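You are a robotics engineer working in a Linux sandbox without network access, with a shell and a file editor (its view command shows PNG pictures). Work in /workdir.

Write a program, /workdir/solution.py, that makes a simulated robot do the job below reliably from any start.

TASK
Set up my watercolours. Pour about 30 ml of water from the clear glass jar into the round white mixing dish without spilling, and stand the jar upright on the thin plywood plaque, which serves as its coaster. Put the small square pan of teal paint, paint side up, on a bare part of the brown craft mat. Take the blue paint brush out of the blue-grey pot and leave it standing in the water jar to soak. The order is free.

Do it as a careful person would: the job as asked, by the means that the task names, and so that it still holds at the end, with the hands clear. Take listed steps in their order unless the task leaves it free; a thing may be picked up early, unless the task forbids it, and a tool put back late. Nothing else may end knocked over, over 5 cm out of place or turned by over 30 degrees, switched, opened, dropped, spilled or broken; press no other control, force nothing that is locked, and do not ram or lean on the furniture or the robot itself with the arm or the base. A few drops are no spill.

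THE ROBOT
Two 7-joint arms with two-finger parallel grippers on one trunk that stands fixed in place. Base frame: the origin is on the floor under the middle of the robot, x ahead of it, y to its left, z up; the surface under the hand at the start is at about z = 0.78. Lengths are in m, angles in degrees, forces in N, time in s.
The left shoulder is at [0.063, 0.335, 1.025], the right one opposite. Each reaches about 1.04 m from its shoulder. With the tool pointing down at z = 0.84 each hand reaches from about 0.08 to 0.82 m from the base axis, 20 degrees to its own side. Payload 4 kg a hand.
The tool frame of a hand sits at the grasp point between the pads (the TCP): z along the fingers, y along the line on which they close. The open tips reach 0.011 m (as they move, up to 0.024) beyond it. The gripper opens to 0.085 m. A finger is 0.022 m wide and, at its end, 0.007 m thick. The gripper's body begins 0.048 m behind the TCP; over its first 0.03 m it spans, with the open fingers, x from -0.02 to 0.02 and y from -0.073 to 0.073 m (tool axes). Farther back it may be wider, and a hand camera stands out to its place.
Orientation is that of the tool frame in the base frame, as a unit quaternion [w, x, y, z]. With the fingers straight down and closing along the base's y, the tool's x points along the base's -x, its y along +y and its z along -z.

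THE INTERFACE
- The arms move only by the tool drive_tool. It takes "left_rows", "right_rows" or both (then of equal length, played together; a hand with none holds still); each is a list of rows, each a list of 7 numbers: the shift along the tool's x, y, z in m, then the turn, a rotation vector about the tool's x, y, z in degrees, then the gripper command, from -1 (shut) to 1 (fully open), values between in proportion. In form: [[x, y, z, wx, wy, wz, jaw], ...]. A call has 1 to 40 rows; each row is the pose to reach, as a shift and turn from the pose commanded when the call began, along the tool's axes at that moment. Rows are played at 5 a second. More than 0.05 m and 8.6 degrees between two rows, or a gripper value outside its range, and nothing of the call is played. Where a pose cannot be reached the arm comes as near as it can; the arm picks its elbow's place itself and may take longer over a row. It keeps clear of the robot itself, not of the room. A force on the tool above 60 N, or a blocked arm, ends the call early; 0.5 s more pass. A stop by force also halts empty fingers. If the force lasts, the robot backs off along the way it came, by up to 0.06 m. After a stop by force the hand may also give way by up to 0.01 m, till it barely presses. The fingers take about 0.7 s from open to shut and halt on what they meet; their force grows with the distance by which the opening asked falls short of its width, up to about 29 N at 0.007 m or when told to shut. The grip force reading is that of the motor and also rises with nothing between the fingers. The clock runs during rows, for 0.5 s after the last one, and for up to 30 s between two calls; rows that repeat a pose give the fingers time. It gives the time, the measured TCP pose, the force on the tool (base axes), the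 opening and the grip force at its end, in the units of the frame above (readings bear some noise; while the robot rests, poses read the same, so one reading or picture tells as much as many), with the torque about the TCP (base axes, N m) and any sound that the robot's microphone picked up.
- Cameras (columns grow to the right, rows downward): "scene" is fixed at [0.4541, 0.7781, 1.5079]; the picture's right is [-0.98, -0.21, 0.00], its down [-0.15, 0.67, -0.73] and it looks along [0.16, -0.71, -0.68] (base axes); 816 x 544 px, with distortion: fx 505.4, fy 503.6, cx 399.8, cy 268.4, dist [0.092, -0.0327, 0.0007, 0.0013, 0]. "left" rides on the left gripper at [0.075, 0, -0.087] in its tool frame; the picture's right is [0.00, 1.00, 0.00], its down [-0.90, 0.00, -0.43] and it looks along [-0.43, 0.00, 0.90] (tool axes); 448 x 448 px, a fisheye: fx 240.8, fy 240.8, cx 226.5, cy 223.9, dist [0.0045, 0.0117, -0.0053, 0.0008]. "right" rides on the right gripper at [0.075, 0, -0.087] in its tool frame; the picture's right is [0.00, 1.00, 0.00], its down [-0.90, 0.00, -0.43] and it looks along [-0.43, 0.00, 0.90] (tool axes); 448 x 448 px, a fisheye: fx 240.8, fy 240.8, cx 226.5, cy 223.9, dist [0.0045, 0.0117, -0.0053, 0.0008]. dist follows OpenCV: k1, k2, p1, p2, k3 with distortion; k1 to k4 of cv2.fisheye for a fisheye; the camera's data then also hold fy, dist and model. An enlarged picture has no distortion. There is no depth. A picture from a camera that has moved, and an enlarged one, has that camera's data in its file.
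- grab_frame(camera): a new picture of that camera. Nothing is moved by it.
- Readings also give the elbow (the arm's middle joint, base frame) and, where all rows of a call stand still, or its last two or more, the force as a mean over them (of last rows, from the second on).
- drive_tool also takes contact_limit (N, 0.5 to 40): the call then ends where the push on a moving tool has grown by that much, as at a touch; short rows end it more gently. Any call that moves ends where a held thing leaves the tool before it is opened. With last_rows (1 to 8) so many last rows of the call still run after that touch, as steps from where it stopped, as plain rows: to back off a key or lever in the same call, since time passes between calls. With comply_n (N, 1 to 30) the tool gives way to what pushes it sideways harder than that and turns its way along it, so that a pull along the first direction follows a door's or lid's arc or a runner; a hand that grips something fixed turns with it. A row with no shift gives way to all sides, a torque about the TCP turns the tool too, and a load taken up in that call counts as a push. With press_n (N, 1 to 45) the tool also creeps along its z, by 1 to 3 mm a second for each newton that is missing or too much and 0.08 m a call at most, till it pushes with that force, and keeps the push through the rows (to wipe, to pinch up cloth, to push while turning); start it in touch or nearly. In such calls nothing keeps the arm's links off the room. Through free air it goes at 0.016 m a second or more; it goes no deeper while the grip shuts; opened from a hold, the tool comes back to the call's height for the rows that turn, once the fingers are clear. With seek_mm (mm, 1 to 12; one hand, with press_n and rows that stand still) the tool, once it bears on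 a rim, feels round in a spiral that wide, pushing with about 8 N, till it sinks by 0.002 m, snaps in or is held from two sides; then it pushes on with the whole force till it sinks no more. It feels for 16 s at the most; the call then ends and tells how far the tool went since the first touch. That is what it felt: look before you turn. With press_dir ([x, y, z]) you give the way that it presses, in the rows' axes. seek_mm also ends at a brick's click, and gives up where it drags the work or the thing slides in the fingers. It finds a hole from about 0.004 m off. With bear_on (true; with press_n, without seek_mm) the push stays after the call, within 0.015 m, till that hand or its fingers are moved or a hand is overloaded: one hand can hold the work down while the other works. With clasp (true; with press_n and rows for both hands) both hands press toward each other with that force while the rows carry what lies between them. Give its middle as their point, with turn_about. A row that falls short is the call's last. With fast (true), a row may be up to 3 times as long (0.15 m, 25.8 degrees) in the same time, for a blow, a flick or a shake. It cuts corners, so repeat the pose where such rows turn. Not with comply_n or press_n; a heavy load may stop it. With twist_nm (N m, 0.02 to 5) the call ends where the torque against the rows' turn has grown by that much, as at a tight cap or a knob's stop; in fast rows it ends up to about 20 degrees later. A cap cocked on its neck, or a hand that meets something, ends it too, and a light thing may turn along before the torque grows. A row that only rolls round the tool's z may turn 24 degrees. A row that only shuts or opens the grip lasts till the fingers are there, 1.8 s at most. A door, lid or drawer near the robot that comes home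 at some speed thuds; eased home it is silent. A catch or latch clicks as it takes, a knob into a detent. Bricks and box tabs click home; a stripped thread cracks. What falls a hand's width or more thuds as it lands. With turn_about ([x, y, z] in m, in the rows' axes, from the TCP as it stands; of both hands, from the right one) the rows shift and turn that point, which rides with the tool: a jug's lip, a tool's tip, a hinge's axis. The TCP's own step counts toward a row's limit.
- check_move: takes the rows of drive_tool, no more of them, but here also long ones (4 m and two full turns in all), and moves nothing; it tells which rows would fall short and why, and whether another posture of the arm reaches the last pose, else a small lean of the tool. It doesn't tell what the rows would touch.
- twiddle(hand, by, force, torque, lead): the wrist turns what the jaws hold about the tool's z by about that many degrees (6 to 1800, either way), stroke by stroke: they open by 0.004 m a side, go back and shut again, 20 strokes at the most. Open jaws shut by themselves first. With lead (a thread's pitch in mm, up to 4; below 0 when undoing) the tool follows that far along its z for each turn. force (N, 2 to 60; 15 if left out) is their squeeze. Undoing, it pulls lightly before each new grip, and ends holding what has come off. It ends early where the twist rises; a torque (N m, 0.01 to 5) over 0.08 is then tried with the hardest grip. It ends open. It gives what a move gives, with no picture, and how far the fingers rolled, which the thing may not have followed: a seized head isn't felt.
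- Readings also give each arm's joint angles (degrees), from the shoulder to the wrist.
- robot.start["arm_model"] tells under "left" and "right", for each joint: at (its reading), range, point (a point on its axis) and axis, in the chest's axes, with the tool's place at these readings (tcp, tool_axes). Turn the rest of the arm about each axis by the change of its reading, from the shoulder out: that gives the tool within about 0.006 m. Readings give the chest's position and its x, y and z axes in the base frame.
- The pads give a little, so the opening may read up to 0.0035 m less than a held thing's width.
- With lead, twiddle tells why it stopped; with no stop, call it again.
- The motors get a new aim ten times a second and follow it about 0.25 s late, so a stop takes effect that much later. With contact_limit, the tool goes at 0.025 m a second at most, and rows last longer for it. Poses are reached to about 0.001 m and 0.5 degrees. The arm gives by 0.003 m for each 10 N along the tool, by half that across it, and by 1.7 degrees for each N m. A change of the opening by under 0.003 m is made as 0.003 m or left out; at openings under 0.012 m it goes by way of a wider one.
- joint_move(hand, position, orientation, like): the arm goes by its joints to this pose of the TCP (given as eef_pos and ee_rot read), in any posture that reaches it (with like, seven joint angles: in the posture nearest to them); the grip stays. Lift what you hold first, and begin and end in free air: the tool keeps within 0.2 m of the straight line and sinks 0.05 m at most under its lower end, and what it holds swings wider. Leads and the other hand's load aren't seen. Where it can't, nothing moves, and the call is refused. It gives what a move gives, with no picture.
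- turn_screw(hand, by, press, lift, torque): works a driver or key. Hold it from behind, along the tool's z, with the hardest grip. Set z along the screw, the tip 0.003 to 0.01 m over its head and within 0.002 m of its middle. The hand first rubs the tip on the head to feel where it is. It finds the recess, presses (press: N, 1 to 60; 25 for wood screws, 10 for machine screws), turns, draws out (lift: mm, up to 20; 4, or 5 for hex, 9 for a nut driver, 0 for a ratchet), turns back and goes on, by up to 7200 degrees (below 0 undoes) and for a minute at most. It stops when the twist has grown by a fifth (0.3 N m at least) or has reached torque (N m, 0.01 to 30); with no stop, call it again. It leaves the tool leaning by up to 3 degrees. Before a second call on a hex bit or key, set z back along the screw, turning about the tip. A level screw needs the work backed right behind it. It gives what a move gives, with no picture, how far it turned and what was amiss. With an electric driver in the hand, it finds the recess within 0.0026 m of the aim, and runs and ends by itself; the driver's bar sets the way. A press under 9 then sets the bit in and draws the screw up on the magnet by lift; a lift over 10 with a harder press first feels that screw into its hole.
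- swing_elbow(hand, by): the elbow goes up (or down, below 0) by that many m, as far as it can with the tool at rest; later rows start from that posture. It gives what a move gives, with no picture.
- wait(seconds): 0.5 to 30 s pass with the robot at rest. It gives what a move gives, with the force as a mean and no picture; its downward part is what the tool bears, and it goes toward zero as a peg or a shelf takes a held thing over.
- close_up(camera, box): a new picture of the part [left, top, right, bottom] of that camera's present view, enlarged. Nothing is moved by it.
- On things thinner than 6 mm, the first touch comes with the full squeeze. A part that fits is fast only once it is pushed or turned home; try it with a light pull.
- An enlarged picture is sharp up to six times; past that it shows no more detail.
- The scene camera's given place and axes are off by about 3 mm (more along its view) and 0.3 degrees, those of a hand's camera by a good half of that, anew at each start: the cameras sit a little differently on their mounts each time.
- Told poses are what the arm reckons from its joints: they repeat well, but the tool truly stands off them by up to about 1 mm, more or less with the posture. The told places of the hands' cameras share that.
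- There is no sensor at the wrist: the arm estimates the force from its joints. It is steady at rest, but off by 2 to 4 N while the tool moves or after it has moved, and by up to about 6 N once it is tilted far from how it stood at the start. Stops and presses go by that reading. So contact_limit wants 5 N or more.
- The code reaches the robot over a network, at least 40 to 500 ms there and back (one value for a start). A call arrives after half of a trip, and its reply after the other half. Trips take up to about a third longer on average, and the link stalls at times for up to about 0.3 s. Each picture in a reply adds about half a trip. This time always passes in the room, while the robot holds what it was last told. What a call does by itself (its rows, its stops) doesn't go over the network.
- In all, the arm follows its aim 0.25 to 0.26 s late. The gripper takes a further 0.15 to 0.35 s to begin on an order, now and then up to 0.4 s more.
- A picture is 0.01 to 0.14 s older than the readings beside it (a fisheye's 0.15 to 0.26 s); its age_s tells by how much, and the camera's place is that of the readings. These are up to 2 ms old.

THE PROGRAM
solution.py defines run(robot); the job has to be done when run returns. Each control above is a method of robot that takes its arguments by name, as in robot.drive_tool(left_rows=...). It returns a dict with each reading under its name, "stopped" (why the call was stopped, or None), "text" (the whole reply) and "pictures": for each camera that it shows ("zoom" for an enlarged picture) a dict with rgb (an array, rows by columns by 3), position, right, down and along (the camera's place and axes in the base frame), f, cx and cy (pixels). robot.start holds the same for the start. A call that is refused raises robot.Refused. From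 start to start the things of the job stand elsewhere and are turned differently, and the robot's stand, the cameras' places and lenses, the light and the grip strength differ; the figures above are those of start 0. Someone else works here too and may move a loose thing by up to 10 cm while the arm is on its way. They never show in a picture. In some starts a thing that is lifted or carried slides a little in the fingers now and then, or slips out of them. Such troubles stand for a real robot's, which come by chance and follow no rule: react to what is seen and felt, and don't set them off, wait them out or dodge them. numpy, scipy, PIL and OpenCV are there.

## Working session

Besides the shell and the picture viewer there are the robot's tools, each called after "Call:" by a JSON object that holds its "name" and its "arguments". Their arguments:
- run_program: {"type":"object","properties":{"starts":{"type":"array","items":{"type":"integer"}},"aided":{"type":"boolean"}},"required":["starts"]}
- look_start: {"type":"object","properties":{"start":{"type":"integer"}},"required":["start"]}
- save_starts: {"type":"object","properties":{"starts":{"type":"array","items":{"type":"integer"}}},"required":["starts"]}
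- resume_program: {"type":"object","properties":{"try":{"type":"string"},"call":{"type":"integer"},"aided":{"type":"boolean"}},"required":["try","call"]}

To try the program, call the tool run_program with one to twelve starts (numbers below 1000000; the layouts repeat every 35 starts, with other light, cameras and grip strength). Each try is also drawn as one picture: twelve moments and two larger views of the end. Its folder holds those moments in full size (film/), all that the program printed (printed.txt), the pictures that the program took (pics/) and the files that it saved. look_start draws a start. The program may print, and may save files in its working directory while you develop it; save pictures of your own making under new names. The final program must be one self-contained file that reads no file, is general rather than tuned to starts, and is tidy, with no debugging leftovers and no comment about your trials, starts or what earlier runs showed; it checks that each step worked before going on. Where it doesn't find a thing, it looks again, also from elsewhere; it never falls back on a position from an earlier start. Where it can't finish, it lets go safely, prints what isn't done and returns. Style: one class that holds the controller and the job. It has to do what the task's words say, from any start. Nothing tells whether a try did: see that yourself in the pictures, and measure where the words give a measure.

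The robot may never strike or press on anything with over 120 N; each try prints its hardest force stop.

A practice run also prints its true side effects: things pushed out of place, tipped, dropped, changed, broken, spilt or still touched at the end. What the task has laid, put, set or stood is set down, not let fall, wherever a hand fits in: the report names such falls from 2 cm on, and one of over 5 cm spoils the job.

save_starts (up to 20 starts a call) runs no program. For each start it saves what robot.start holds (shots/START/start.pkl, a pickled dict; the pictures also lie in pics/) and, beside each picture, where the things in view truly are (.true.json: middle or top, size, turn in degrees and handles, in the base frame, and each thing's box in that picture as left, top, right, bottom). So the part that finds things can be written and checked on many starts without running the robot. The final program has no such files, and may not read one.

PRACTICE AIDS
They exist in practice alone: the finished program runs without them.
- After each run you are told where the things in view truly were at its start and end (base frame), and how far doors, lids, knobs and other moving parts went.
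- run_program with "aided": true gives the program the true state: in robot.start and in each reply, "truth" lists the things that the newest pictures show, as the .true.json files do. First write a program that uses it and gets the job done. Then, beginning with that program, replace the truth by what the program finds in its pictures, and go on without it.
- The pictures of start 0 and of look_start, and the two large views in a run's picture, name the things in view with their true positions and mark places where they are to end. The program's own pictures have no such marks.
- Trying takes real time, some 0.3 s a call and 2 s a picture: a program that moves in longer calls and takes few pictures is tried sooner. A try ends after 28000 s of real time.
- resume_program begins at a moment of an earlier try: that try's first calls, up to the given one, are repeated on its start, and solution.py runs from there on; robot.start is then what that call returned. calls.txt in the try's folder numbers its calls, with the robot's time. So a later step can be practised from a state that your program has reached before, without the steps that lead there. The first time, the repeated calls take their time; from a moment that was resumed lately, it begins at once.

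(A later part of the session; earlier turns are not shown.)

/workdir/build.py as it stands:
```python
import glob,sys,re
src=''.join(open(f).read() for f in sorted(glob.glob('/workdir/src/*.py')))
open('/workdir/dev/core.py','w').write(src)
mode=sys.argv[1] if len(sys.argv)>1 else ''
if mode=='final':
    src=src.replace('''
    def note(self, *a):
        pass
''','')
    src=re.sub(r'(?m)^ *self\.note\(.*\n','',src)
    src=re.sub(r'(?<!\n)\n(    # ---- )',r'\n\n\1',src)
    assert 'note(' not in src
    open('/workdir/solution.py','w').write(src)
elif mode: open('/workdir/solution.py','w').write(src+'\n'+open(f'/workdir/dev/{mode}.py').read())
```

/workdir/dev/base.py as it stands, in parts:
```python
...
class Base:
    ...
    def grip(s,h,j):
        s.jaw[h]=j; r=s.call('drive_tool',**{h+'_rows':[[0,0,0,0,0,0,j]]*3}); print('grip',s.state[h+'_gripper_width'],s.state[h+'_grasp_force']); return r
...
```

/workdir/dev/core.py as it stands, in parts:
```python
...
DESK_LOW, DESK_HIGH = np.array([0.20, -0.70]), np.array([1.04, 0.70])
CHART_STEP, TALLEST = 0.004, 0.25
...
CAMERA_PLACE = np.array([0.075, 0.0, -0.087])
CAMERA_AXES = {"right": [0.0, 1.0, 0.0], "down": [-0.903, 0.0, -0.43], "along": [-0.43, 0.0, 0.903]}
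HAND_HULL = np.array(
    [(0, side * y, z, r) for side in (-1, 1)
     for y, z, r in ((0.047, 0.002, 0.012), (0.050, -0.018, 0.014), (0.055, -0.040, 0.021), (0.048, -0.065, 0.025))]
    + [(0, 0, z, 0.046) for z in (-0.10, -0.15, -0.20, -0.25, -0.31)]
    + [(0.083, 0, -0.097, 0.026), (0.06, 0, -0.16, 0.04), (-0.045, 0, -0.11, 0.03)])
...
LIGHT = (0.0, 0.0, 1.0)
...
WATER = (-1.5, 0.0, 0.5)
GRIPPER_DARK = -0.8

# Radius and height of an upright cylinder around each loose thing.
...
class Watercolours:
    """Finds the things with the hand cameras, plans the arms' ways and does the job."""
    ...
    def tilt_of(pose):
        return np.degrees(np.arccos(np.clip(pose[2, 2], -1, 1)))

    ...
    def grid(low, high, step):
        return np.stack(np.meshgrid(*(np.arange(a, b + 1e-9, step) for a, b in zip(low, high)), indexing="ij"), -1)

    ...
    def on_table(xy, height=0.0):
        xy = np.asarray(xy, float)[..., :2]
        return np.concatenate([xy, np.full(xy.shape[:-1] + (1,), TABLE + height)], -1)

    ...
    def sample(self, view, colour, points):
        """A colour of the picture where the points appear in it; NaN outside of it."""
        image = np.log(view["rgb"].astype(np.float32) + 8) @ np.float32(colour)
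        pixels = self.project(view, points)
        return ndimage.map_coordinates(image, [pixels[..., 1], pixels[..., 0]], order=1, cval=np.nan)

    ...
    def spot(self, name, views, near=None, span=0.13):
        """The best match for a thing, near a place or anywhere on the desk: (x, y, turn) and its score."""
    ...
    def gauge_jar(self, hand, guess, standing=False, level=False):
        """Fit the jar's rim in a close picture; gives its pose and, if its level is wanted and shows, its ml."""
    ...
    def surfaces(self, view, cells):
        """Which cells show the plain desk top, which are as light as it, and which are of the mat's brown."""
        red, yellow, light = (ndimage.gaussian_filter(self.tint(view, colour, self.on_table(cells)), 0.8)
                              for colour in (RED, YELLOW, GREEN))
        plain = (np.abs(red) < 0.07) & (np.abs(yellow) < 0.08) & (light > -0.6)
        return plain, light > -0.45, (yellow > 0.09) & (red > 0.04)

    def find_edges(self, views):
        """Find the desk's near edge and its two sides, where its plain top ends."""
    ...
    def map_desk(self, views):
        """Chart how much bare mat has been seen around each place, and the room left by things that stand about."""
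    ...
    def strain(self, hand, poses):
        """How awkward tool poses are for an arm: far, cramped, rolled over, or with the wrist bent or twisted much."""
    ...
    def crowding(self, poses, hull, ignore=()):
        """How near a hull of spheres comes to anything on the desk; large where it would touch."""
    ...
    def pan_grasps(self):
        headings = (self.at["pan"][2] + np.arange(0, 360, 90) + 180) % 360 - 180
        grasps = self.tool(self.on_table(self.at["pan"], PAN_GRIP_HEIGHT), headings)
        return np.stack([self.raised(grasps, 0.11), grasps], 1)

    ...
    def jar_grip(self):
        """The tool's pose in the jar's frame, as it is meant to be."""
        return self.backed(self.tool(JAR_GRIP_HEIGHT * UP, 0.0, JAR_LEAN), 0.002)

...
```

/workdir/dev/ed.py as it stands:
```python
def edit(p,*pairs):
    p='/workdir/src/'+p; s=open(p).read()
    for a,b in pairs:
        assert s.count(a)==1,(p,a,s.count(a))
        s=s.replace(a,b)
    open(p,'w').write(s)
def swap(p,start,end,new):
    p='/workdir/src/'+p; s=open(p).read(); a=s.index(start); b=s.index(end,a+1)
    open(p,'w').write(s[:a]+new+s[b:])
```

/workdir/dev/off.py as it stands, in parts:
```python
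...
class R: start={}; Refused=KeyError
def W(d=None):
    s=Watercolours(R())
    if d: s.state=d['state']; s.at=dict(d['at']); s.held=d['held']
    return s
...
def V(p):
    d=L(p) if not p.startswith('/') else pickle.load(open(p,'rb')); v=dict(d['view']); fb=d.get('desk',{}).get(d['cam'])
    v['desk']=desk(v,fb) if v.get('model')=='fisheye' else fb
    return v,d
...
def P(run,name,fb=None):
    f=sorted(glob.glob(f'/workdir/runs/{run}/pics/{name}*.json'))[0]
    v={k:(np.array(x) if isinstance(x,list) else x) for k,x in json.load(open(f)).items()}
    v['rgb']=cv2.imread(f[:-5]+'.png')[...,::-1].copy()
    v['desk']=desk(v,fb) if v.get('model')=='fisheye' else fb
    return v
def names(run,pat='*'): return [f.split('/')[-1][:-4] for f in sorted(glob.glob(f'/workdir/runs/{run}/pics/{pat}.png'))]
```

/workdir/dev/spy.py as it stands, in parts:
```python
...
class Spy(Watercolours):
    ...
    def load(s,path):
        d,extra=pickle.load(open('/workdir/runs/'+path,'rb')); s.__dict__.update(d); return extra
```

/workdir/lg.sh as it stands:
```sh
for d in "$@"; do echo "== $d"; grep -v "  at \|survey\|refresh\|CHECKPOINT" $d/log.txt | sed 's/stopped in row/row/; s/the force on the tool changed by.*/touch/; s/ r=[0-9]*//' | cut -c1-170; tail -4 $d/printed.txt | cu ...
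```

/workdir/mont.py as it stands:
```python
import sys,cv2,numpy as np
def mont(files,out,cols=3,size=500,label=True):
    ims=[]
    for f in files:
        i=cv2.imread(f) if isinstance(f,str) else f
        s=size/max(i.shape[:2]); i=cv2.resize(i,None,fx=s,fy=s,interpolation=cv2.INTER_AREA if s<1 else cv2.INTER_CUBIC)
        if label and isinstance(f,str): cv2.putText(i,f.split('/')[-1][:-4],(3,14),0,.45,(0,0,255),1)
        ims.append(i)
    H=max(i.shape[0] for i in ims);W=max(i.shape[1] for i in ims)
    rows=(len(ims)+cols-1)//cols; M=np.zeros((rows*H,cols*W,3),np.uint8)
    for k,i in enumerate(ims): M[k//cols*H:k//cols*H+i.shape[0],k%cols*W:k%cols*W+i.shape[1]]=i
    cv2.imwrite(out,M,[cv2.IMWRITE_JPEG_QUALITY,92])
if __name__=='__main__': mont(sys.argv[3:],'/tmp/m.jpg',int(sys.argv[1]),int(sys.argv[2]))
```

Call:
{"name": "run_program", "arguments": {"starts": [1041,1050,1040], "aided": true}}

```text
start 1041: the program ran to its end; ended at 249 s after 144 calls; force stops 0; side effects: none; picture: runs/032_start1041/film.png
truly, at the start (base frame, m): water jar middle [0.382, 0.044, 0.827], turned 2.0 degrees; mixing dish middle [0.524, 0.01, 0.793], turned -14.0 degrees; front plaque face top [0.43, -0.172, 0.784], turned -48.0 degrees; paint pan middle [0.368, 0.434, 0.787], turned 1.0 degrees; craft mat top [0.8, 0.28, 0.78], turned -90.0 degrees; paint brush middle [0.693, -0.184, 0.88], turned -90.0 degrees; water jar top [0.382, 0.044, 0.786], turned 2.0 degrees; plywood plaque middle [0.43, -0.172, 0.782], turned -51.0 degrees; ink bottle cap middle [0.668, 0.021, 0.829], turned -140.0 degrees; brush pot middle [0.693, -0.158, 0.832], turned -90.0 degrees; ink bottle middle [0.668, 0.021, 0.806], turned -140.0 degrees; marker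 middle [0.763, 0.029, 0.787], turned -73.0 degrees
truly, at the end (base frame, m): water jar middle [0.43, -0.174, 0.831], turned 17.0 degrees; mixing dish middle [0.524, 0.01, 0.793], turned -14.0 degrees; front plaque face top [0.43, -0.172, 0.784], turned -48.0 degrees; paint pan middle [0.686, 0.444, 0.788], turned 0.0 degrees; craft mat top [0.8, 0.28, 0.78], turned -90.0 degrees; paint brush middle [0.432, -0.197, 0.878], turned -122.0 degrees; water jar top [0.43, -0.174, 0.79], turned 17.0 degrees; plywood plaque middle [0.43, -0.172, 0.782], turned -51.0 degrees; brush pot middle [0.693, -0.158, 0.832], turned -90.0 degrees; ink bottle cap middle [0.668, 0.021, 0.829], turned -140.0 degrees
truly, parts that move: screw handle turns from 0 (shut) to 360 (open) degrees: 0 at the start, 0 to 0 on the way, 0 at the end; embossing folder turns from 0 (shut) to 97 (open) degrees: -0 at the start, -0 to -0 on the way, -0 at the end; press carriage slides from 0 (shut) to 265 (open) mm: -0 at the start, -0 to -0 on the way, -0 at the end; press platen slides from 0 (shut) to 41 (open) mm: 0 at the start, 0 to 0 on the way, 0 at the end
Trouble: no clear way for the left hand.
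Trouble: no clear way for the left hand.
Done; 28 ml went into the dish.

start 1050: the program ran to its end; ended at 516 s after 310 calls; force stops 0; side effects: none; picture: runs/032_start1050/film.png
truly, at the start (base frame, m): water jar middle [0.625, -0.042, 0.827], turned -100.0 degrees; mixing dish middle [0.575, 0.078, 0.793], turned -8.0 degrees; front plaque face top [0.556, -0.366, 0.784], turned 142.0 degrees; paint pan middle [0.581, 0.253, 0.787], turned 125.0 degrees; craft mat top [0.85, 0.28, 0.78], turned -90.0 degrees; paint brush middle [0.743, -0.184, 0.88], turned -90.0 degrees; water jar top [0.625, -0.042, 0.786], turned -100.0 degrees; ink bottle cap middle [0.718, 0.021, 0.829], turned -140.0 degrees; plywood plaque middle [0.556, -0.366, 0.782], turned 139.0 degrees; ink bottle middle [0.718, 0.021, 0.806], turned -140.0 degrees; brush pot middle [0.743, -0.158, 0.832], turned -90.0 degrees
truly, at the end (base frame, m): water jar middle [0.563, -0.367, 0.831], turned -119.0 degrees; mixing dish middle [0.575, 0.077, 0.793], turned -9.0 degrees; front plaque face top [0.56, -0.362, 0.784], turned 143.0 degrees; paint pan middle [0.729, 0.444, 0.788], turned 90.0 degrees; craft mat top [0.85, 0.28, 0.78], turned -90.0 degrees; paint brush middle [0.562, -0.39, 0.878], turned -132.0 degrees; water jar top [0.563, -0.367, 0.79], turned -119.0 degrees; plywood plaque middle [0.56, -0.362, 0.782], turned 140.0 degrees
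truly, parts that move: embossing folder turns from 0 (shut) to 97 (open) degrees: -0 at the start, -0 to -0 on the way, -0 at the end; press carriage slides from 0 (shut) to 265 (open) mm: -0 at the start, -0 to -0 on the way, -0 at the end; press platen slides from 0 (shut) to 41 (open) mm: 0 at the start, 0 to 0 on the way, 0 at the end; screw handle turns from 0 (shut) to 360 (open) degrees: 0 at the start, 0 to 0 on the way, 0 at the end
Trouble: nothing bears the jar.
Trouble: the jar has slid down in the fingers.
Done; 31 ml went into the dish.

start 1040: the program ran to its end; ended at 266 s after 128 calls; force stops 0; side effects: none; picture: runs/032_start1040/film.png
truly, at the start (base frame, m): water jar middle [0.556, -0.018, 0.827], turned 60.0 degrees; mixing dish middle [0.385, 0.18, 0.793], turned 153.0 degrees; front plaque face top [0.568, -0.287, 0.784], turned 116.0 degrees; paint pan middle [0.502, 0.465, 0.787], turned -179.0 degrees; craft mat top [0.8, 0.28, 0.78], turned -90.0 degrees; paint brush middle [0.693, -0.183, 0.88], turned -90.0 degrees; water jar top [0.556, -0.018, 0.786], turned 60.0 degrees; plywood plaque middle [0.568, -0.287, 0.782], turned 113.0 degrees; brush pot middle [0.693, -0.158, 0.832], turned -90.0 degrees; ink bottle cap middle [0.668, 0.022, 0.829], turned -140.0 degrees; ink bottle middle [0.668, 0.022, 0.806], turned -140.0 degrees; screw handle middle [0.805, -0.456, 1.001], turned to 0.0 degrees (shut 0.0, open 360.0); white journal card middle [0.781, 0.309, 0.781], its own corners [[0.682, 0.383, 0.781], [0.676, 0.244, 0.781], [0.879, 0.235, 0.781], [0.885, 0.375, 0.781]], 100% lying open; press platen middle [0.805, -0.44, 0.859], slid to 0.0 (shut 0.0, open 0.041); marker middle [0.763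, 0.029, 0.787], turned -73.0 degrees
truly, at the end (base frame, m): water jar middle [0.572, -0.292, 0.831], turned 55.0 degrees; mixing dish middle [0.385, 0.18, 0.793], turned 153.0 degrees; front plaque face top [0.568, -0.287, 0.784], turned 116.0 degrees; paint pan middle [0.671, 0.443, 0.788], turned 180.0 degrees; craft mat top [0.8, 0.28, 0.78], turned -90.0 degrees; paint brush middle [0.55, -0.297, 0.878], turned -131.0 degrees; water jar top [0.572, -0.292, 0.79], turned 55.0 degrees; plywood plaque middle [0.568, -0.287, 0.782], turned 113.0 degrees; brush pot middle [0.693, -0.158, 0.832], turned -90.0 degrees; ink bottle cap middle [0.668, 0.022, 0.829], turned -140.0 degrees
truly, parts that move: screw handle turns from 0 (shut) to 360 (open) degrees: 0 at the start, 0 to 0 on the way, 0 at the end; press platen slides from 0 (shut) to 41 (open) mm: 0 at the start, 0 to 0 on the way, 0 at the end; embossing folder turns from 0 (shut) to 97 (open) degrees: -0 at the start, -0 to -0 on the way, -0 at the end; press carriage slides from 0 (shut) to 265 (open) mm: -0 at the start, -0 to -0 on the way, -0 at the end; press crank turns from 0 (shut) to 360 (open) degrees: -0 at the start, -0 to -0 on the way, -0 at the end
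Done; 27 ml went into the dish.
```

```bash
cd /workdir && bash lg.sh runs/032_start1041 | grep -v "brush \|gauge True" | head -60; grep survey runs/032_start1041/log.txt | head -20;  bash lg.sh runs/032_start1050 | grep -v "brush \|gauge True\|choose\|near \|locate" | head -110
```

```text
== runs/032_start1041
[9 t=19] step place_pan
[10 t=30] TROUBLE no clear way for the left hand
[17 t=34] step place_pan
[18 t=42] TROUBLE no clear way for the left hand
[25 t=46] step place_pan
[27 t=54] choose left 0 1.906 0.065 True
[29 t=58] near pan [2. 0.] 0.94
[29 t=58] locate pan [ 2.1 -0.4] 1.0
[31 t=60] near pan [ 2.1 -0.4] 0.94
[31 t=60] locate pan [ 1.7 -0.6] 1.0
[37 t=66] choose left 19 0.644 0.266 True
[40 t=78] STOP drive_tool row 16 (left hand): touch
[40 t=78]   lowered 0.9 F [-0.7, 0.8, -0.5]
[51 t=92] step handle_jar
[53 t=100] choose left 6 3.217 0.0 True
[55 t=106] near jar [ 0.7 -1.3] 1.0
[66 t=122] gauge False [ 0.3 -0.8  0.8] tilt 0.6 0 ml 138.4 [1.]
[70 t=124] choose left 10 1.379 0.418 True
[74 t=133] gauge False [ 0.7 -0.4 -0.1] tilt 0.7 0 ml 138.8 [0.94]
[74 t=133] ready [-0.1  0.5 -0.5] [ 0.1 -0.3  0. ]
[75 t=133] near dish [ 0.5 -1.5] 0.92
[75 t=133] locate dish [ 0.7 -0.2] 0.96
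[75 t=133] prepour left -80.0 138.395
[77 t=139] gauge False [1.1 0.7 0.9] tilt 55.0 54 ml 0 [0.84]
[77 t=139] ready [ 0.2  0.9 -0.4] [0.1 1.1 0. ]
[78 t=139] dishscore 0.764
[82 t=150] gauge False [ 0.6 -0.8  0.2] tilt 2.7 2 ml 110.1 [0.93]
[82 t=150] ready [-0.9  0.8 -0.4] [ 0. -2. -0.]
[82 t=150] poured left 28.26
[85 t=150] choose left 9 1.253 0.0 True
[88 t=156] gauge False [ 0.9 -0.8 -0.2] tilt 1.9 1 ml 0 [1.]
[88 t=156] ready [-0.2 -0.1 -0.5] [-0.3 -0.4 -0. ]
[90 t=158] gauge False [ 0.7 -0.7  0.3] tilt 1.1 1 ml 0 [1.]
[90 t=158] ready [-0.   0.2 -0.4] [-0.4  0.1 -0. ]
[92 t=160] gauge False [-0.1 -0.5  0.6] tilt 1.2 0 ml 0 [1.]
[92 t=160] ready [-0.4  0.1 -0.3] [-0.5 -0.6 -0. ]
[97 t=167] gauge False [ 0.8 -0.8 -0.2] tilt 0.9 0 ml 110.7 [1.]
[97 t=167] ready [-0.  -0.3 -0.2] [-0.  -0.3 -0. ]
[99 t=172] STOP drive_tool row 15 (left hand): touch
[99 t=172]   lowered 0.5 F [-1.6, -0.5, -1.1]
[110 t=189] step soak_brush
[112 t=197] choose right 9 2.891 0.0 True
[115 t=203] near pot [-1.8 -0.8] 0.84
[124 t=215] choose right 154 2.584 0.0 True
[130 t=222] near jar [-1.7 -1.6] 0.93
[143 t=245] end 28.259797919295963 []
Trouble: no clear way for the left hand.
Trouble: no clear way for the left hand.
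Done; 28 ml went into the dish.
[5 t=19 r=33] survey dish [0. 0.] 0.95
[5 t=19 r=33] survey jar [0. 0.] 0.96
[5 t=19 r=34] survey mat [ 6. -2.] 0.51
[5 t=19 r=35] survey pan [4. 0.] 0.79
[5 t=19 r=37] survey plaque [ 0. -2.] 0.89
[5 t=19 r=37] survey pot [-1. -2.] 0.75
[13 t=34 r=74] survey dish [0.6 0.6] 0.94
[13 t=34 r=74] survey jar [ 1.2 -0.8] 0.92
[13 t=34 r=75] survey mat [ 6.7 -1.3] 0.52
[13 t=34 r=75] survey pan [4. 0.] 0.79
[13 t=34 r=75] survey plaque [-0. -2.] 0.89
[13 t=34 r=75] survey pot [-1.2 -2.2] 0.75
[21 t=46 r=101] survey dish [-0.8 -0.8] 0.95
[21 t=46 r=101] survey jar [0.4 0.4] 0.96
[21 t=46 r=101] survey mat [ 1.3 -6.7] 0.52
[21 t=46 r=102] survey pan [4. 4.] 0.86
[21 t=46 r=102] survey plaque [-0.1 -2.1] 0.89
[21 t=46 r=102] survey pot [ 0.7 -2.3] 0.75
[47 t=92 r=212] survey dish [-0.2 -0.2] 0.94
[47 t=92 r=212] survey jar [-0.5 -0.5] 0.94
== runs/032_start1050
[8 t=18] step place_pan
[23 t=54] STOP drive_tool row 19 (left hand): touch
[23 t=54]   lowered -0.4 F [1.5, -0.2, 1.0]
[34 t=68] step handle_jar
[49 t=96] gauge False [-0.6  3.4  0.4] tilt 0.4 0 ml 139.8 [1.]
[57 t=110] gauge False [-0.8  3.5  1.2] tilt 0.5 1 ml 139.2 [1.]
[57 t=110] ready [ 0.1 -0.8 -4.6] [0.2 0.5 0. ]
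[58 t=110] prepour left -70.0 139.802
[60 t=115] gauge False [-0.2  2.5  2.6] tilt 54.9 54 ml 0 [0.82]
[60 t=115] ready [ 0.8  0.1 -1.5] [0.2 1.3 0. ]
[61 t=115] dishscore 0.727
[65 t=127] gauge False [-0.4  4.   0.4] tilt 9.7 10 ml 132.7 [1.]
[65 t=127] ready [-3.6  0.5 -0.9] [-0.8 -9.4  0. ]
[65 t=127] poured left 7.145
[71 t=135] gauge False [0.2 3.5 1.6] tilt 1.0 1 ml 129.4 [1.]
[71 t=135] ready [-0.6 -0.6 -1.5] [ 0.9 -0.2  0. ]
[72 t=135] prepour left -85.0 139.802
[74 t=140] gauge False [0.4 2.3 3.7] tilt 55.4 54 ml 0 [0.85]
[74 t=140] ready [-0.1 -0.4 -2.8] [0.2 1.  0. ]
[75 t=140] dishscore 0.827
[79 t=152] gauge False [-0.   3.9  1.9] tilt 0.9 1 ml 109.1 [1.]
[79 t=152] ready [-0.3 -0.7 -1.5] [0.9 0.1 0. ]
[79 t=152] poured left 30.685
[85 t=160] gauge False [-1.5  4.6  1.4] tilt 1.2 1 ml 0 [1.]
[85 t=160] ready [-0.1 -0.1 -4. ] [ 0.   1.3 -0. ]
[87 t=164] gauge False [-0.6  3.4  1.4] tilt 1.2 1 ml 110.7 [1.]
[87 t=164] ready [-0.5 -0.2 -4.8] [ 0.6 -0.5  0. ]
[89 t=166] gauge False [-1.   4.3  1.6] tilt 0.6 1 ml 0 [0.99]
[89 t=166] ready [-0.1  0.3  0.6] [-0.1  1.3 -0. ]
[91 t=168] gauge False [-0.4  4.2  1.5] tilt 0.6 1 ml 0 [1.]
[91 t=168] ready [-0.2  0.3  0.3] [-0.2  1.2 -0. ]
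[96 t=175] gauge False [-0.3  3.8  0.9] tilt 0.7 1 ml 110.3 [1.]
[96 t=175] ready [-0.4  0.3  0.2] [0.  0.1 0. ]
[98 t=180] STOP drive_tool row 15 (left hand): touch
[98 t=180]   lowered 0.0 F [-0.8, 0.3, -2.2]
[109 t=194] step handle_jar
[124 t=223] gauge False [-1.5  3.4  1.2] tilt 0.3 0 ml 108.0 [1.]
[134 t=234] gauge False [-1.9  3.   1. ] tilt 0.8 0 ml 107.8 [1.]
[134 t=234] ready [-0.   0.3 -1. ] [-0.  -0.2  0. ]
[136 t=241] STOP drive_tool row 19 (left hand): touch
[136 t=241]   lowered -2.8 F [-0.4, -0.3, -0.8]
[147 t=254] step soak_brush
[179 t=310] step handle_jar
[194 t=339] gauge False [-0.6  3.3  1. ] tilt 1.5 0 ml 125.2 [0.94]
[204 t=351] gauge False [-0.6  3.2  0.4] tilt 1.6 0 ml 125.0 [0.94]
[204 t=351] ready [ 0.4 -0.1 -0.4] [ 0.2 -0.2  0. ]
[206 t=357] TROUBLE nothing bears the jar
[213 t=362] gauge False [-2.1  3.5  1. ] tilt 0.8 0 ml 0 [0.94]
[213 t=362] ready [ 0.2 -0.3 -0.1] [0.3 1.1 0. ]
[215 t=363] gauge False [-1.9  3.7  1. ] tilt 0.4 0 ml 0 [0.94]
[215 t=363] ready [ 0.3  0.1 -0.1] [0.3 0.9 0. ]
[218 t=372] STOP drive_tool row 19 (left hand): touch
[218 t=372]   lowered -3.3 F [-0.5, -0.2, -0.9]
[229 t=385] step handle_jar
[244 t=416] gauge False [-0.5  2.3  1.1] tilt 1.8 0 ml 127.4 [0.94]
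[251 t=422] gauge False [-0.9  4.1  0.5] tilt 0.4 0 ml 0 [0.94]
[251 t=422] ready [-0.4 -0.2  0.4] [0.1 1.2 0. ]
[253 t=424] gauge False [-1.5  4.7  1.3] tilt 0.7 0 ml 0 [0.94]
[253 t=424] ready [  0.3   0.3 -36.5] [0.  2.8 0. ]
[255 t=428] gauge False [-0.5  3.   0.5] tilt 1.9 0 ml 125.4 [0.94]
[255 t=428] ready [  0.2   0.2 -37.4] [-0.3  0.3 -0. ]
[255 t=428] TROUBLE the jar has slid down in the fingers
[258 t=432] STOP drive_tool row 8 (left hand): touch
[258 t=432]   lowered 1.0 F [-2.3, -1.0, 0.5]
[269 t=451] step handle_jar
[284 t=480] gauge False [-0.2  2.9  1. ] tilt 1.6 0 ml 126.6 [0.94]
[291 t=486] gauge False [-0.6  3.8  1.2] tilt 0.6 0 ml 0 [0.94]
[291 t=486] ready [-0.2  0.5  0.5] [-0.6  1.1 -0. ]
[296 t=493] gauge False [0.6 3.1 0.8] tilt 1.3 1 ml 123.7 [0.94]
[296 t=493] ready [-0.   0.4  0.1] [-0.1 -0.2 -0. ]
[298 t=498] STOP drive_tool row 17 (left hand): touch
[298 t=498]   lowered -0.1 F [1.0, -0.2, -0.8]
[309 t=512] end 30.685296826120776 []
Trouble: nothing bears the jar.
Trouble: the jar has slid down in the fingers.
Done; 31 ml went into the dish.
```

```bash
cd /workdir && grep "survey jar\|survey plaque\|refresh plaque\|step\|lowered" runs/032_start1050/log.txt | sed 's/ r=[0-9]*//' | tail -48; cat dev/off.py; ls runs/032_start1041/*.pkl | head -20
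```

```text
[4 t=18] survey jar [5. 2.] 0.84
[4 t=18] survey plaque [4. 0.] 0.84
[8 t=18] step place_pan
[19 t=43] refresh plaque [4. 2.] 0.89
[23 t=54]   lowered -0.4 F [1.5, -0.2, 1.0]
[30 t=68] survey jar [6.2 1.2] 0.83
[30 t=68] survey plaque [ 4. -0.] 0.83
[34 t=68] step handle_jar
[52 t=99] refresh plaque [3.9 1.9] 0.88
[67 t=127] refresh plaque [3.9 1.9] 0.89
[81 t=152] refresh plaque [3.9 3.9] 0.88
[94 t=171] refresh plaque [3.9 1.9] 0.56
[98 t=180]   lowered 0.0 F [-0.8, 0.3, -2.2]
[105 t=194] survey jar [ 5.4 -4.1] 0.91
[105 t=194] survey plaque [1.9 1.9] 0.63
[109 t=194] step handle_jar
[127 t=225] refresh plaque [0.9 1.9] 0.6
[132 t=230] refresh plaque [-1.1  3.9] 0.63
[136 t=241]   lowered -2.8 F [-0.4, -0.3, -0.8]
[143 t=254] survey jar [ 6.  -3.3] 0.99
[143 t=254] survey plaque [ 2.9 -0.1] 0.65
[147 t=254] step soak_brush
[175 t=310] survey jar [ 5.2 -4.1] 0.95
[175 t=310] survey plaque [0.9 1.9] 0.51
[179 t=310] step handle_jar
[197 t=342] refresh plaque [23.8  0.8] 0.51
[202 t=346] refresh plaque [-2.2  4.8] 0.52
[209 t=357] refresh plaque [23.8  4.8] 0.51
[218 t=372]   lowered -3.3 F [-0.5, -0.2, -0.9]
[225 t=385] survey jar [ 4.4 -1.9] 0.93
[225 t=385] survey plaque [ 2.8 -1.2] 0.84
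[229 t=385] step handle_jar
[247 t=418] refresh plaque [4.8 0.8] 0.76
[258 t=432]   lowered 1.0 F [-2.3, -1.0, 0.5]
[265 t=451] survey jar [ 4. -2.] 0.97
[265 t=451] survey plaque [ 2.8 -0.2] 0.84
[269 t=451] step handle_jar
[287 t=482] refresh plaque [6.8 3.8] 0.55
[294 t=488] refresh plaque [0.8 3.8] 0.55
[298 t=498]   lowered -0.1 F [1.0, -0.2, -0.8]
[305 t=512] survey jar [ 6.5 -3.3] 0.95
[305 t=512] survey plaque [3.8 1.8] 0.59
import sys,pickle,glob,numpy as np,cv2,time
sys.path.insert(0,'/workdir/dev'); sys.path.insert(0,'/workdir')
from core import *
from mont import mont
np.set_printoptions(precision=4,suppress=True,linewidth=200)
NAMES={'jar':'water jar','dish':'mixing dish','pan':'paint pan','plaque':'plywood plaque','pot':'brush pot','mat':'craft mat','brush':'paint brush'}
class R: start={}; Refused=KeyError
def W(d=None):
    s=Watercolours(R())
    if d: s.state=d['state']; s.at=dict(d['at']); s.held=d['held']
    return s
def L(p): return pickle.load(open(sorted(glob.glob('/workdir/runs/'+p))[0],'rb'))
def true(d,n):
    T=d['truth'][NAMES[n]]; return np.array(T.get('centre',T.get('top')))
def desk(v,fallback=None):
    s=W(); pts=s.on_table(s.grid((0.38, -0.55), (0.62, 0.55), 0.01)).reshape(-1,3)
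    c=np.stack([s.sample(v,ch,pts) for ch in np.eye(3)],1); c=c[c[:,1]>np.log(np.percentile(v['rgb'],85)+8)-.5]
    return np.median(c,0) if len(c)>500 or fallback is None else fallback
def V(p):
    d=L(p) if not p.startswith('/') else pickle.load(open(p,'rb')); v=dict(d['view']); fb=d.get('desk',{}).get(d['cam'])
    v['desk']=desk(v,fb) if v.get('model')=='fisheye' else fb
    return v,d
import json
def P(run,name,fb=None):
    f=sorted(glob.glob(f'/workdir/runs/{run}/pics/{name}*.json'))[0]
    v={k:(np.array(x) if isinstance(x,list) else x) for k,x in json.load(open(f)).items()}
    v['rgb']=cv2.imread(f[:-5]+'.png')[...,::-1].copy()
    v['desk']=desk(v,fb) if v.get('model')=='fisheye' else fb
    return v
def names(run,pat='*'): return [f.split('/')[-1][:-4] for f in sorted(glob.glob(f'/workdir/runs/{run}/pics/{pat}.png'))]
runs/032_start1041/ck009.pkl
runs/032_start1041/ck017.pkl
runs/032_start1041/ck025.pkl
runs/032_start1041/ck051.pkl
runs/032_start1041/ck075.pkl
runs/032_start1041/ck110.pkl
runs/032_start1041/v004_left_left.pkl
runs/032_start1041/v005_right_right.pkl
runs/032_start1041/v006_left_zoom.pkl
runs/032_start1041/v007_right_zoom.pkl
runs/032_start1041/v008_left_zoom.pkl
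runs/032_start1041/v009_right_zoom.pkl
runs/032_start1041/v012_left_left.pkl
runs/032_start1041/v013_right_right.pkl
runs/032_start1041/v014_left_zoom.pkl
runs/032_start1041/v015_right_zoom.pkl
runs/032_start1041/v016_left_zoom.pkl
runs/032_start1041/v017_right_zoom.pkl
runs/032_start1041/v020_left_left.pkl
runs/032_start1041/v021_right_right.pkl
```

```bash
cd /workdir && cat > /tmp/a.py <<'E'
exec(open('/workdir/dev/off.py').read())
ims=[]
for ck,vs in (('009',('004','005')),('025',('020','021'))):
    d,_=pickle.load(open(f'/workdir/runs/032_start1041/ck{ck}.pkl','rb'))
    v,dd=V(f'032_start1041/v{vs[0]}*'); s=W(dd); s.__dict__.update(d)
    print(s.at['pan'],s.desk_low,s.desk_high)
    g=s.pan_grasps()
    print(s.strain('left',g).max(-1), s.crowding(g,HAND_HULL,['pan']))
    solid=(s.room<=-0.0079)
    top=solid.sum(-1)
    i=((s.at['pan'][:2]-DESK_LOW)/(3*CHART_STEP)).round().astype(int)
    print(top[i[0]-8:i[0]+9,i[1]-10:i[1]+11])
    cv2.imwrite(f'/tmp/l{ck}.png',v['rgb'][...,::-1])
    v2,_=V(f'032_start1041/v{vs[1]}*'); cv2.imwrite(f'/tmp/r{ck}.png',v2['rgb'][...,::-1])
    cells=s.grid(DESK_LOW,DESK_HIGH,CHART_STEP)
    pl=[s.surfaces(x,cells)[0] for x in (v,v2)]
    cv2.imwrite(f'/tmp/p{ck}.png',np.dstack([pl[0]*255,pl[1]*255,np.kron(top>0,np.ones((3,3)))[:cells.shape[0],:cells.shape[1]]*255]).astype(np.uint8)[::-1,::-1])
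E
./py /tmp/a.py && python3 mont.py 3 448 /tmp/l009.png /tmp/r009.png /tmp/p009.png /tmp/l025.png /tmp/r025.png /tmp/p025.png
```

```text
[0.372 0.434 0.   ] [ 0.328 -0.656] [1.04  0.552]
[1.2833 1.8549 7.0068 3.3162] [[51.87   64.68  ]
 [51.87   58.83  ]
 [45.2875 46.5675]
 [47.28   47.28  ]]
[[ 0  0  0  0  0  0  0  0  0  0  0  0  0  0  0  0  0  0  0  0  0]
 [ 0  0  0  0  0  0  0  0  0  0  0  0  0  0  0  0  0  0  0  0  0]
 [ 0  0  0  0  0  0  0  0  0  0  0  0  0  0  0  0  0  0  0  0  0]
 [ 0  0  0  0  0  0  0  0  0  0  0  0  0  0  0  0  0  0  0  0  0]
 [ 0  0  0  0  0  0  0  0  0  0  0  0  0  0  0  0  0  0  0  0  0]
 [ 0  0  0  0  0  0  0  0  0  0  0  0  0  0  0  0  0  0  0  0  0]
 [ 0  0  0  0  0  0  0  0  0  0  0  0  0  0  0  0  0  0  0  0  0]
 [ 0  0  0  0  0  0  0  0  0  0  0  0  0  0 21 21 21 21 21 21 21]
 [ 0  0  0  0  0  0  0  0  0  0  0  0  0  0  0 21 21 21 21 21 21]
 [ 0  0  0  0  0  0  0  0  0  0  0  0  0  0  0 21 21 21 21 21 21]
 [ 0  0  0  0  0  0  0  0  0  0  0  0  0  0 21 21 21 21 21 21 21]
 [ 0  0  0  0  0  0  0  0  0  0  0  0  0  0 21 21 21 21 21 21 21]
 [ 0  0  0  0  0  0  0  0  0  0  0  0  0 21 21 21 21 21 21 21 21]
 [ 0  0  0  0  0  0  0  0  0 21 21 21 21 21 21 21 21 21 21 21 21]
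 [ 0  0  0  0  0  0  0  0  0 21 21 21 21 21 21 21 21 21 21 21 21]
 [ 0  0  0  0  0  0  0  0  0 21 21 21 21 21 21 21 21 21 21 21 21]
 [ 0  0  0  0  0  0  0  0  0 21 21 21 21 21 21 21 21 21 21 21 21]]
[0.372 0.438 0.   ] [ 0.332 -0.656] [1.04  0.552]
[1.2428 1.7963 6.909  3.31  ] [[0.0651 0.5315]
 [0.     0.0002]
 [0.     0.    ]
 [0.     0.    ]]
[[ 0  0  0  0  0  0  0  0  0  0  0  0  0  0  0  0  0  0  0  0  0]
 [ 0  0  0  0  0  0  0  0  0  0  0  0  0  0  0  0  0  0  0  0  0]
 [ 0  0  0  0  0  0  0  0  0  0  0  0  0  0  0  0  0  0  0  0  0]
 [ 0  0  0  0  0  0  0  0  0  0  0  0  0  0  0  0  0  0  0  0  0]
 [ 0  0  0  0  0  0  0  0  0  0  0  0  0  0  0  0  0  0  0  0  0]
 [ 0  0  0  0  0  0  0  0  0  0  0  0  0  0  0  0  0  0  0  0  0]
 [ 0  0  0  0  0  0  0  0  0  0  0  0  0  0  0  0  0  0  0  0  0]
 [ 0  0  0  0  0  0  0  0  0  0  0  0  0  0  0  0  0  0  0  0  0]
 [ 0  0  0  0  0  0  0  0  0  0  0  0  0  0  0  0  0  0  0  0  0]
 [ 0  0  0  0  0  0  0  0  0  0  0  0  0  0  0  0  0  0  0  0  0]
 [ 0  0  0  0  0  0  0  0  0  0  0  0  0  0  0  0  0  0  0  0  0]
 [ 0  0  0  0  0  0  0  0  0  0  0  0  0  0  0  0  0  0  0  0  0]
 [ 0  0  0  0  0  0  0  0  0  0  0  0  0  0  0  0  0  0  0  0 21]
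 [ 0  0  0  0  0  0  0  0  0  0  0  0  0  0  0  0  0  0 21 21 21]
 [ 0  0  0  0  0  0  0  0  0  0  0  0  0  0  0  0  0 21 21 21 21]
 [ 0  0  0  0  0  0  0  0  0  0  0  0  0  0  1 21 21 21 21 21 21]
 [ 0  0  0  0  0  0  0  0  0  0  0  0  0  0 21 21 21 21 21 21 21]]
```

View /tmp/m.jpg

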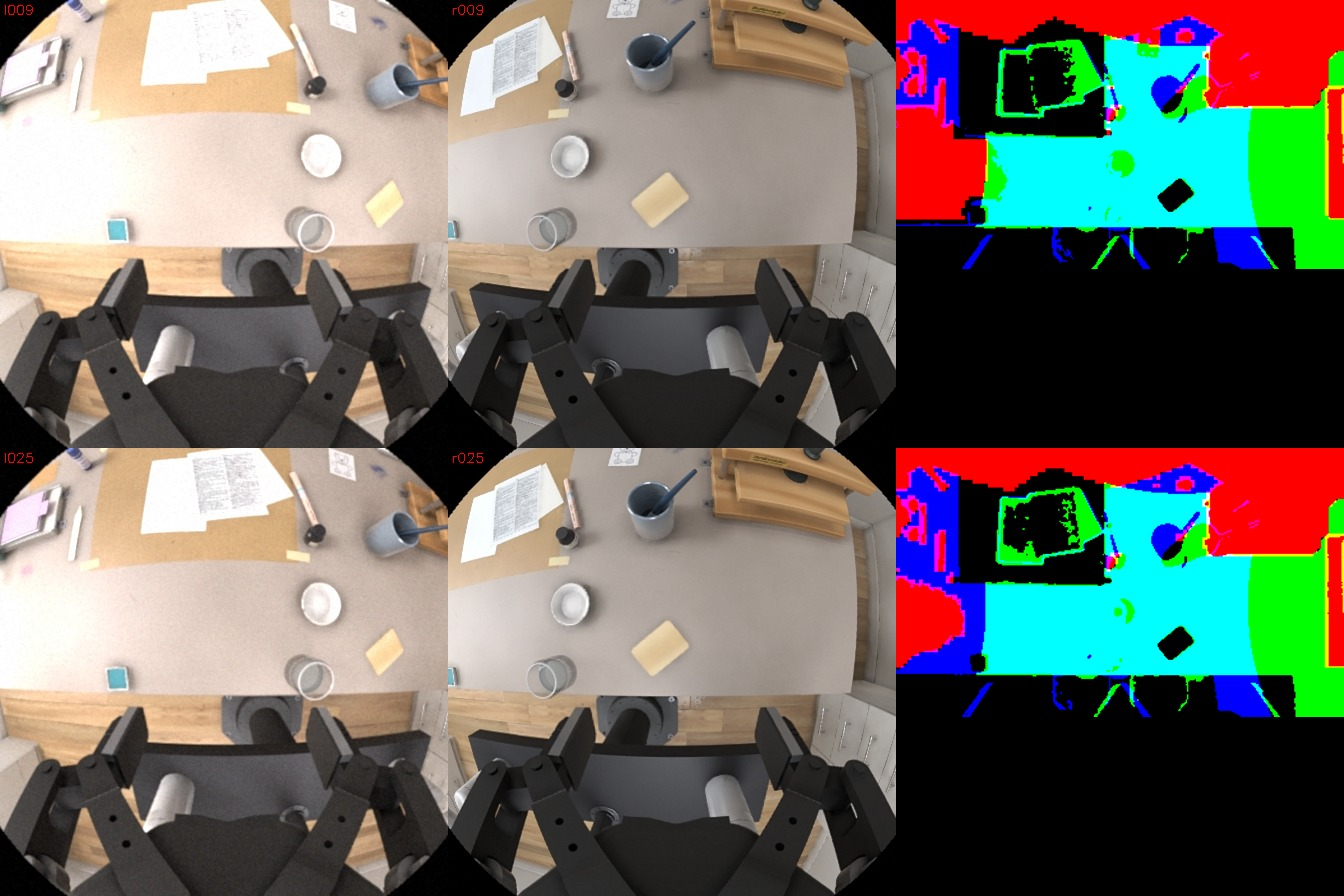

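```bash
cd /workdir && cp dev/core.py dev/core_old.py && cat > /tmp/e.py <<'E'
import sys; sys.path.insert(0,'/workdir/dev')
from ed import edit
edit('40_find.py',("""        \"\"\"Which cells show the plain desk top, which are as light as it, and which are of the mat's brown.\"\"\"
""","""        \"\"\"Which cells show the plain desk top or glare, which are as light as it, and which are of the mat's brown.\"\"\"
"""),("""        plain = (np.abs(red) < 0.07) & (np.abs(yellow) < 0.08) & (light > -0.6)
""","""        glare = self.sample(view, LIGHT, self.on_table(cells)) > GLARE
        plain = (np.abs(red) < 0.07) & (np.abs(yellow) < 0.08) & (light > -0.6) | glare
"""))
edit('10_head.py',("GRIPPER_DARK = -0.8\n","GRIPPER_DARK, GLARE = -0.8, np.log(230.0)\n"))
E
python3 /tmp/e.py && python3 build.py && ls runs/031_start1039/pics | head -8 && cat > /tmp/a.py <<'E'
exec(open('/workdir/dev/off.py').read())
import core_old,core,os
from multiprocessing import Pool
def one(run):
    n=[x for x in names(run) if x.endswith(('left','right')) and not x.startswith('000')][:2]
    try: vs=[P(run,x) for x in n]
    except Exception as e: return run,None
    out=[]
    for M in (core_old,core):
        s=M.Watercolours(R()); s.find_edges(vs)
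        if M is core_old:
            at={k:s.spot(k,vs)[0] for k in ('dish','pan','plaque','pot','mat')}; s.at=dict(at); at['jar']=s.spot('jar',vs)[0]
        s.at=dict(at); s.seen=set(at); s.map_desk(vs)
        top=(s.room<=-0.0079).sum(-1); xs=DESK_LOW[0]+np.arange(top.shape[0])*.012; ys=DESK_LOW[1]+np.arange(top.shape[1])*.012
        front=top[(xs<s.desk_low[0]+.27)][:,(ys>-.45)&(ys<.56)]
        out.append((int((front>0).sum()),int(top.sum()),np.round(s.desk_low,3).tolist(),round(float(s.desk_high[1]),3),round(float(s.bare_mat.max()),3)))
    return run,out,[round(float(np.exp(v['desk'][2])-8)) for v in vs]
runs=sorted(os.path.basename(r) for r in glob.glob('/workdir/runs/0[23][0-9]_*') if os.path.basename(r)[:3] in('028','029','031','027','026'))
with Pool(4) as p:
    for r in p.imap(one,runs): print(*r)
E
nproc; time ./py /tmp/a.py
```

```text
000_left.json
000_left.png
000_right.json
000_right.png
000_scene.json
000_scene.png
005_left.json
005_left.png
2
026_start101 [(0, 39110, [0.332, -0.696], 0.7, 0.064), (0, 37827, [0.332, -0.696], 0.7, 0.064)] [171, 127]
026_start102 [(0, 40768, [0.28, -0.648], 0.7, 0.067), (0, 40246, [0.28, -0.648], 0.7, 0.067)] [167, 175]
026_start103 [(0, 38415, [0.332, -0.652], 0.7, 0.06), (0, 38415, [0.332, -0.652], 0.7, 0.06)] [134, 133]
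026_start104 [(0, 38261, [0.332, -0.6], 0.7, 0.064), (0, 38261, [0.332, -0.6], 0.7, 0.064)] [138, 158]
026_start90 [(0, 38975, [0.284, -0.6], 0.7, 0.07), (0, 38744, [0.284, -0.6], 0.7, 0.07)] [167, 153]
026_start93 [(0, 38729, [0.332, -0.652], 0.7, 0.064), (0, 38729, [0.332, -0.652], 0.7, 0.064)] [131, 121]
026_start97 [(0, 38691, [0.28, -0.7], 0.7, 0.064), (0, 38691, [0.28, -0.7], 0.7, 0.064)] [140, 151]
026_start98 [(0, 38448, [0.284, -0.7], 0.7, 0.064), (0, 37772, [0.284, -0.7], 0.7, 0.064)] [137, 132]
027_start102 [(0, 40130, [0.28, -0.648], 0.7, 0.066), (0, 39972, [0.28, -0.648], 0.7, 0.066)] [158, 175]
028_start1015 [(0, 34719, [0.38, -0.644], 0.7, 0.06), (0, 34410, [0.38, -0.644], 0.7, 0.06)] [162, 150]
028_start1016 [(0, 38911, [0.328, -0.648], 0.7, 0.06), (0, 38892, [0.328, -0.648], 0.7, 0.06)] [140, 153]
028_start1017 [(0, 41859, [0.28, -0.652], 0.7, 0.066), (0, 41617, [0.28, -0.652], 0.7, 0.066)] [171, 169]
028_start1018 [(0, 41483, [0.28, -0.652], 0.7, 0.066), (0, 41483, [0.28, -0.652], 0.7, 0.066)] [145, 143]
028_start1019 [(0, 38798, [0.328, -0.652], 0.7, 0.061), (0, 38798, [0.328, -0.652], 0.7, 0.061)] [140, 159]
028_start1020 [(0, 35091, [0.38, -0.652], 0.7, 0.061), (0, 34883, [0.38, -0.652], 0.7, 0.061)] [162, 167]
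028_start1021 [(0, 34860, [0.384, -0.648], 0.7, 0.064), (0, 34776, [0.384, -0.648], 0.7, 0.064)] [122, 143]
028_start1022 [(1, 41489, [0.28, -0.652], 0.7, 0.065), (1, 41489, [0.28, -0.652], 0.7, 0.065)] [141, 166]
028_start1023 [(0, 38507, [0.328, -0.652], 0.7, 0.064), (0, 38507, [0.328, -0.652], 0.7, 0.064)] [142, 188]
028_start1024 [(0, 34987, [0.38, -0.648], 0.7, 0.061), (0, 34741, [0.38, -0.648], 0.7, 0.061)] [161, 169]
028_start1025 [(0, 38649, [0.332, -0.7], 0.7, 0.064), (0, 37059, [0.332, -0.7], 0.7, 0.064)] [191, 164]
028_start1026 [(0, 33638, [0.384, -0.7], 0.7, 0.06), (0, 33596, [0.384, -0.7], 0.7, 0.06)] [125, 152]
029_start1027 [(0, 34088, [0.384, -0.652], 0.7, 0.06), (0, 34025, [0.384, -0.652], 0.7, 0.06)] [144, 127]
029_start1028 [(0, 37459, [0.332, -0.7], 0.7, 0.063), (0, 36114, [0.332, -0.7], 0.7, 0.063)] [187, 180]
029_start1029 [(0, 33616, [0.384, -0.7], 0.7, 0.06), (0, 32494, [0.384, -0.7], 0.7, 0.06)] [162, 176]
029_start1030 [(0, 39164, [0.332, -0.648], 0.7, 0.064), (0, 39164, [0.332, -0.648], 0.7, 0.064)] [139, 142]
029_start1031 [(0, 39084, [0.28, -0.608], 0.7, 0.068), (0, 39084, [0.28, -0.608], 0.7, 0.068)] [129, 150]
029_start1032 [(0, 37367, [0.332, -0.6], 0.7, 0.064), (0, 37367, [0.332, -0.6], 0.7, 0.064)] [155, 146]
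029_start1033 [(1, 38038, [0.284, -0.6], 0.7, 0.068), (1, 38038, [0.284, -0.6], 0.7, 0.068)] [140, 160]
029_start1034 [(0, 38861, [0.332, -0.648], 0.7, 0.064), (0, 38861, [0.332, -0.648], 0.7, 0.064)] [113, 110]
029_start1035 [(0, 38357, [0.284, -0.6], 0.7, 0.07), (0, 38357, [0.284, -0.6], 0.7, 0.07)] [137, 146]
029_start1036 [(0, 39718, [0.28, -0.6], 0.7, 0.068), (0, 39661, [0.28, -0.6], 0.7, 0.068)] [126, 168]
029_start1037 [(0, 38706, [0.332, -0.652], 0.7, 0.064), (0, 38544, [0.332, -0.652], 0.7, 0.064)] [178, 153]
029_start1038 [(0, 39684, [0.332, -0.648], 0.7, 0.064), (0, 39684, [0.332, -0.648], 0.7, 0.064)] [146, 146]
031_start1039 [(2, 40608, [0.28, -0.648], 0.7, 0.068), (2, 40527, [0.28, -0.648], 0.7, 0.068)] [147, 127]
031_start1040 [(0, 38737, [0.332, -0.648], 0.7, 0.06), (0, 38737, [0.332, -0.648], 0.7, 0.06)] [139, 145]
031_start1041 [(211, 50456, [0.328, -0.656], 0.552, 0.064), (0, 37973, [0.328, -0.656], 0.7, 0.064)] [205, 158]
031_start1042 [(0, 37888, [0.284, -0.7], 0.7, 0.065), (0, 37191, [0.284, -0.7], 0.7, 0.065)] [146, 146]
031_start1043 [(0, 40084, [0.28, -0.7], 0.7, 0.064), (0, 40084, [0.28, -0.7], 0.7, 0.064)] [120, 122]
031_start1044 [(0, 38502, [0.332, -0.652], 0.7, 0.064), (0, 38502, [0.332, -0.652], 0.7, 0.064)] [134, 132]
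031_start1045 [(0, 34062, [0.38, -0.6], 0.7, 0.061), (0, 33936, [0.38, -0.6], 0.7, 0.061)] [138, 157]
031_start1046 [(0, 38721, [0.332, -0.7], 0.7, 0.064), (0, 38721, [0.332, -0.7], 0.7, 0.064)] [141, 153]
031_start1047 [(1, 39884, [0.284, -0.652], 0.7, 0.068), (1, 39743, [0.284, -0.652], 0.7, 0.068)] [157, 150]
031_start1048 [(0, 38875, [0.328, -0.648], 0.7, 0.06), (0, 38794, [0.328, -0.648], 0.7, 0.06)] [150, 179]
031_start1049 [(0, 37509, [0.332, -0.6], 0.7, 0.064), (0, 37467, [0.332, -0.6], 0.7, 0.064)] [159, 200]
031_start1050 [(0, 34204, [0.38, -0.656], 0.7, 0.06), (0, 34099, [0.38, -0.656], 0.7, 0.06)] [137, 150]
real	2m16.348s
user	4m10.063s
sys	0m14.122s
```

```bash
cd /workdir && cat > /tmp/a.py <<'E'
exec(open('/workdir/dev/off.py').read())
import os,re
def toolpose(v):
    A=np.array([CAMERA_AXES[k] for k in('right','down','along')]).T
    B=np.array([v[k] for k in('right','down','along')]).T
    R_=Rotation.from_matrix(B@np.linalg.inv(A)).as_matrix(); T=np.eye(4); T[:3,:3]=R_; T[:3,3]=v['position']-R_@CAMERA_PLACE; return T
def study(run):
    calls=[l.split() for l in open(f'/workdir/runs/{run}/calls.txt')]
    ns=names(run); out=[]
    kinds={int(c[0]):c[3] for c in calls}
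    ns=[n for n in ns if not n.startswith('000')]
    pics=[c for c in calls if c[3] in('grab_frame','close_up')]
    assert len(pics)==len(ns),(len(pics),len(ns))
    for i,(c,n) in enumerate(zip(pics,ns)):
        k=int(c[0])
        if c[3]=='close_up' and kinds[k-1]=='wait':
            z=P(run,n)
            near=[P(run,m) for m in ns[i+1:i+4] if not m.endswith('zoom')]
            near=[v for v in near if np.linalg.norm(v['position']-z['position'])<.03]
            if near: last=near[0]
            elif not out: continue
            T=toolpose(last); T[:3,3]+=z['position']-last['position']
            s=W(); z['desk']=last['desk']; s.zoom=lambda *a:z
            g=T@np.linalg.inv(s.jar_grip())
            try:
                j,ml=s.gauge_jar('x',g,level=True); grip=np.linalg.inv(j)@T; rel=np.linalg.inv(s.jar_grip())@grip
                out.append(f"{k}:{ml and round(ml,1)} tilt{s.tilt_of(j):.1f} rel{Rotation.from_matrix(rel[:3,:3]).as_rotvec(degrees=True)[1]:.1f} dz{grip[2,3]*1000:.0f}")
            except RuntimeError as e: out.append(f'{k}:{e}')
    print(run); print('  '+'\n  '.join(out))
for r in sys.argv[1:]: study(r)
E
cp /tmp/a.py dev/levels.py; ./py /tmp/a.py 031_start1041 031_start1050 031_start1040; ls shots | wc -l
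```

```text
031_start1041
  66:138.6 tilt0.6 rel-0.7 dz69
  74:138.2 tilt0.5 rel-0.5 dz69
  82:125.0 tilt4.3 rel-4.5 dz70
  88:124.5 tilt0.8 rel-4.6 dz70
  96:119.8 tilt4.0 rel-7.7 dz70
  102:118.0 tilt0.8 rel-7.9 dz70
  110:117.3 tilt3.5 rel-11.0 dz72
  117:116.8 tilt1.1 rel-11.0 dz72
  125:102.0 tilt5.3 rel-15.5 dz73
  140:101.4 tilt0.6 rel-10.7 dz73
031_start1050
  75:140.0 tilt0.3 rel-0.2 dz69
  83:137.0 tilt1.2 rel-1.2 dz71
  91:122.4 tilt2.9 rel-3.8 dz72
  97:120.9 tilt1.0 rel-3.9 dz72
  105:103.5 tilt0.3 rel-3.9 dz72
  120:103.7 tilt0.4 rel-3.5 dz74
  148:104.2 tilt0.3 rel-0.4 dz65
  158:104.1 tilt0.7 rel-0.4 dz65
031_start1040
  59:139.9 tilt0.5 rel-0.6 dz66
  67:137.5 tilt1.0 rel-1.3 dz84
  102:139.1 tilt0.8 rel-0.7 dz71
  110:138.2 tilt4.7 rel-4.3 dz76
  117:the jar doesn't show clearly
  151:139.5 tilt0.9 rel-0.6 dz72
  159:135.9 tilt1.1 rel-1.3 dz72
  167:109.5 tilt0.7 rel-0.6 dz72
  174:the jar doesn't show clearly
  183:the jar doesn't show clearly
35
```

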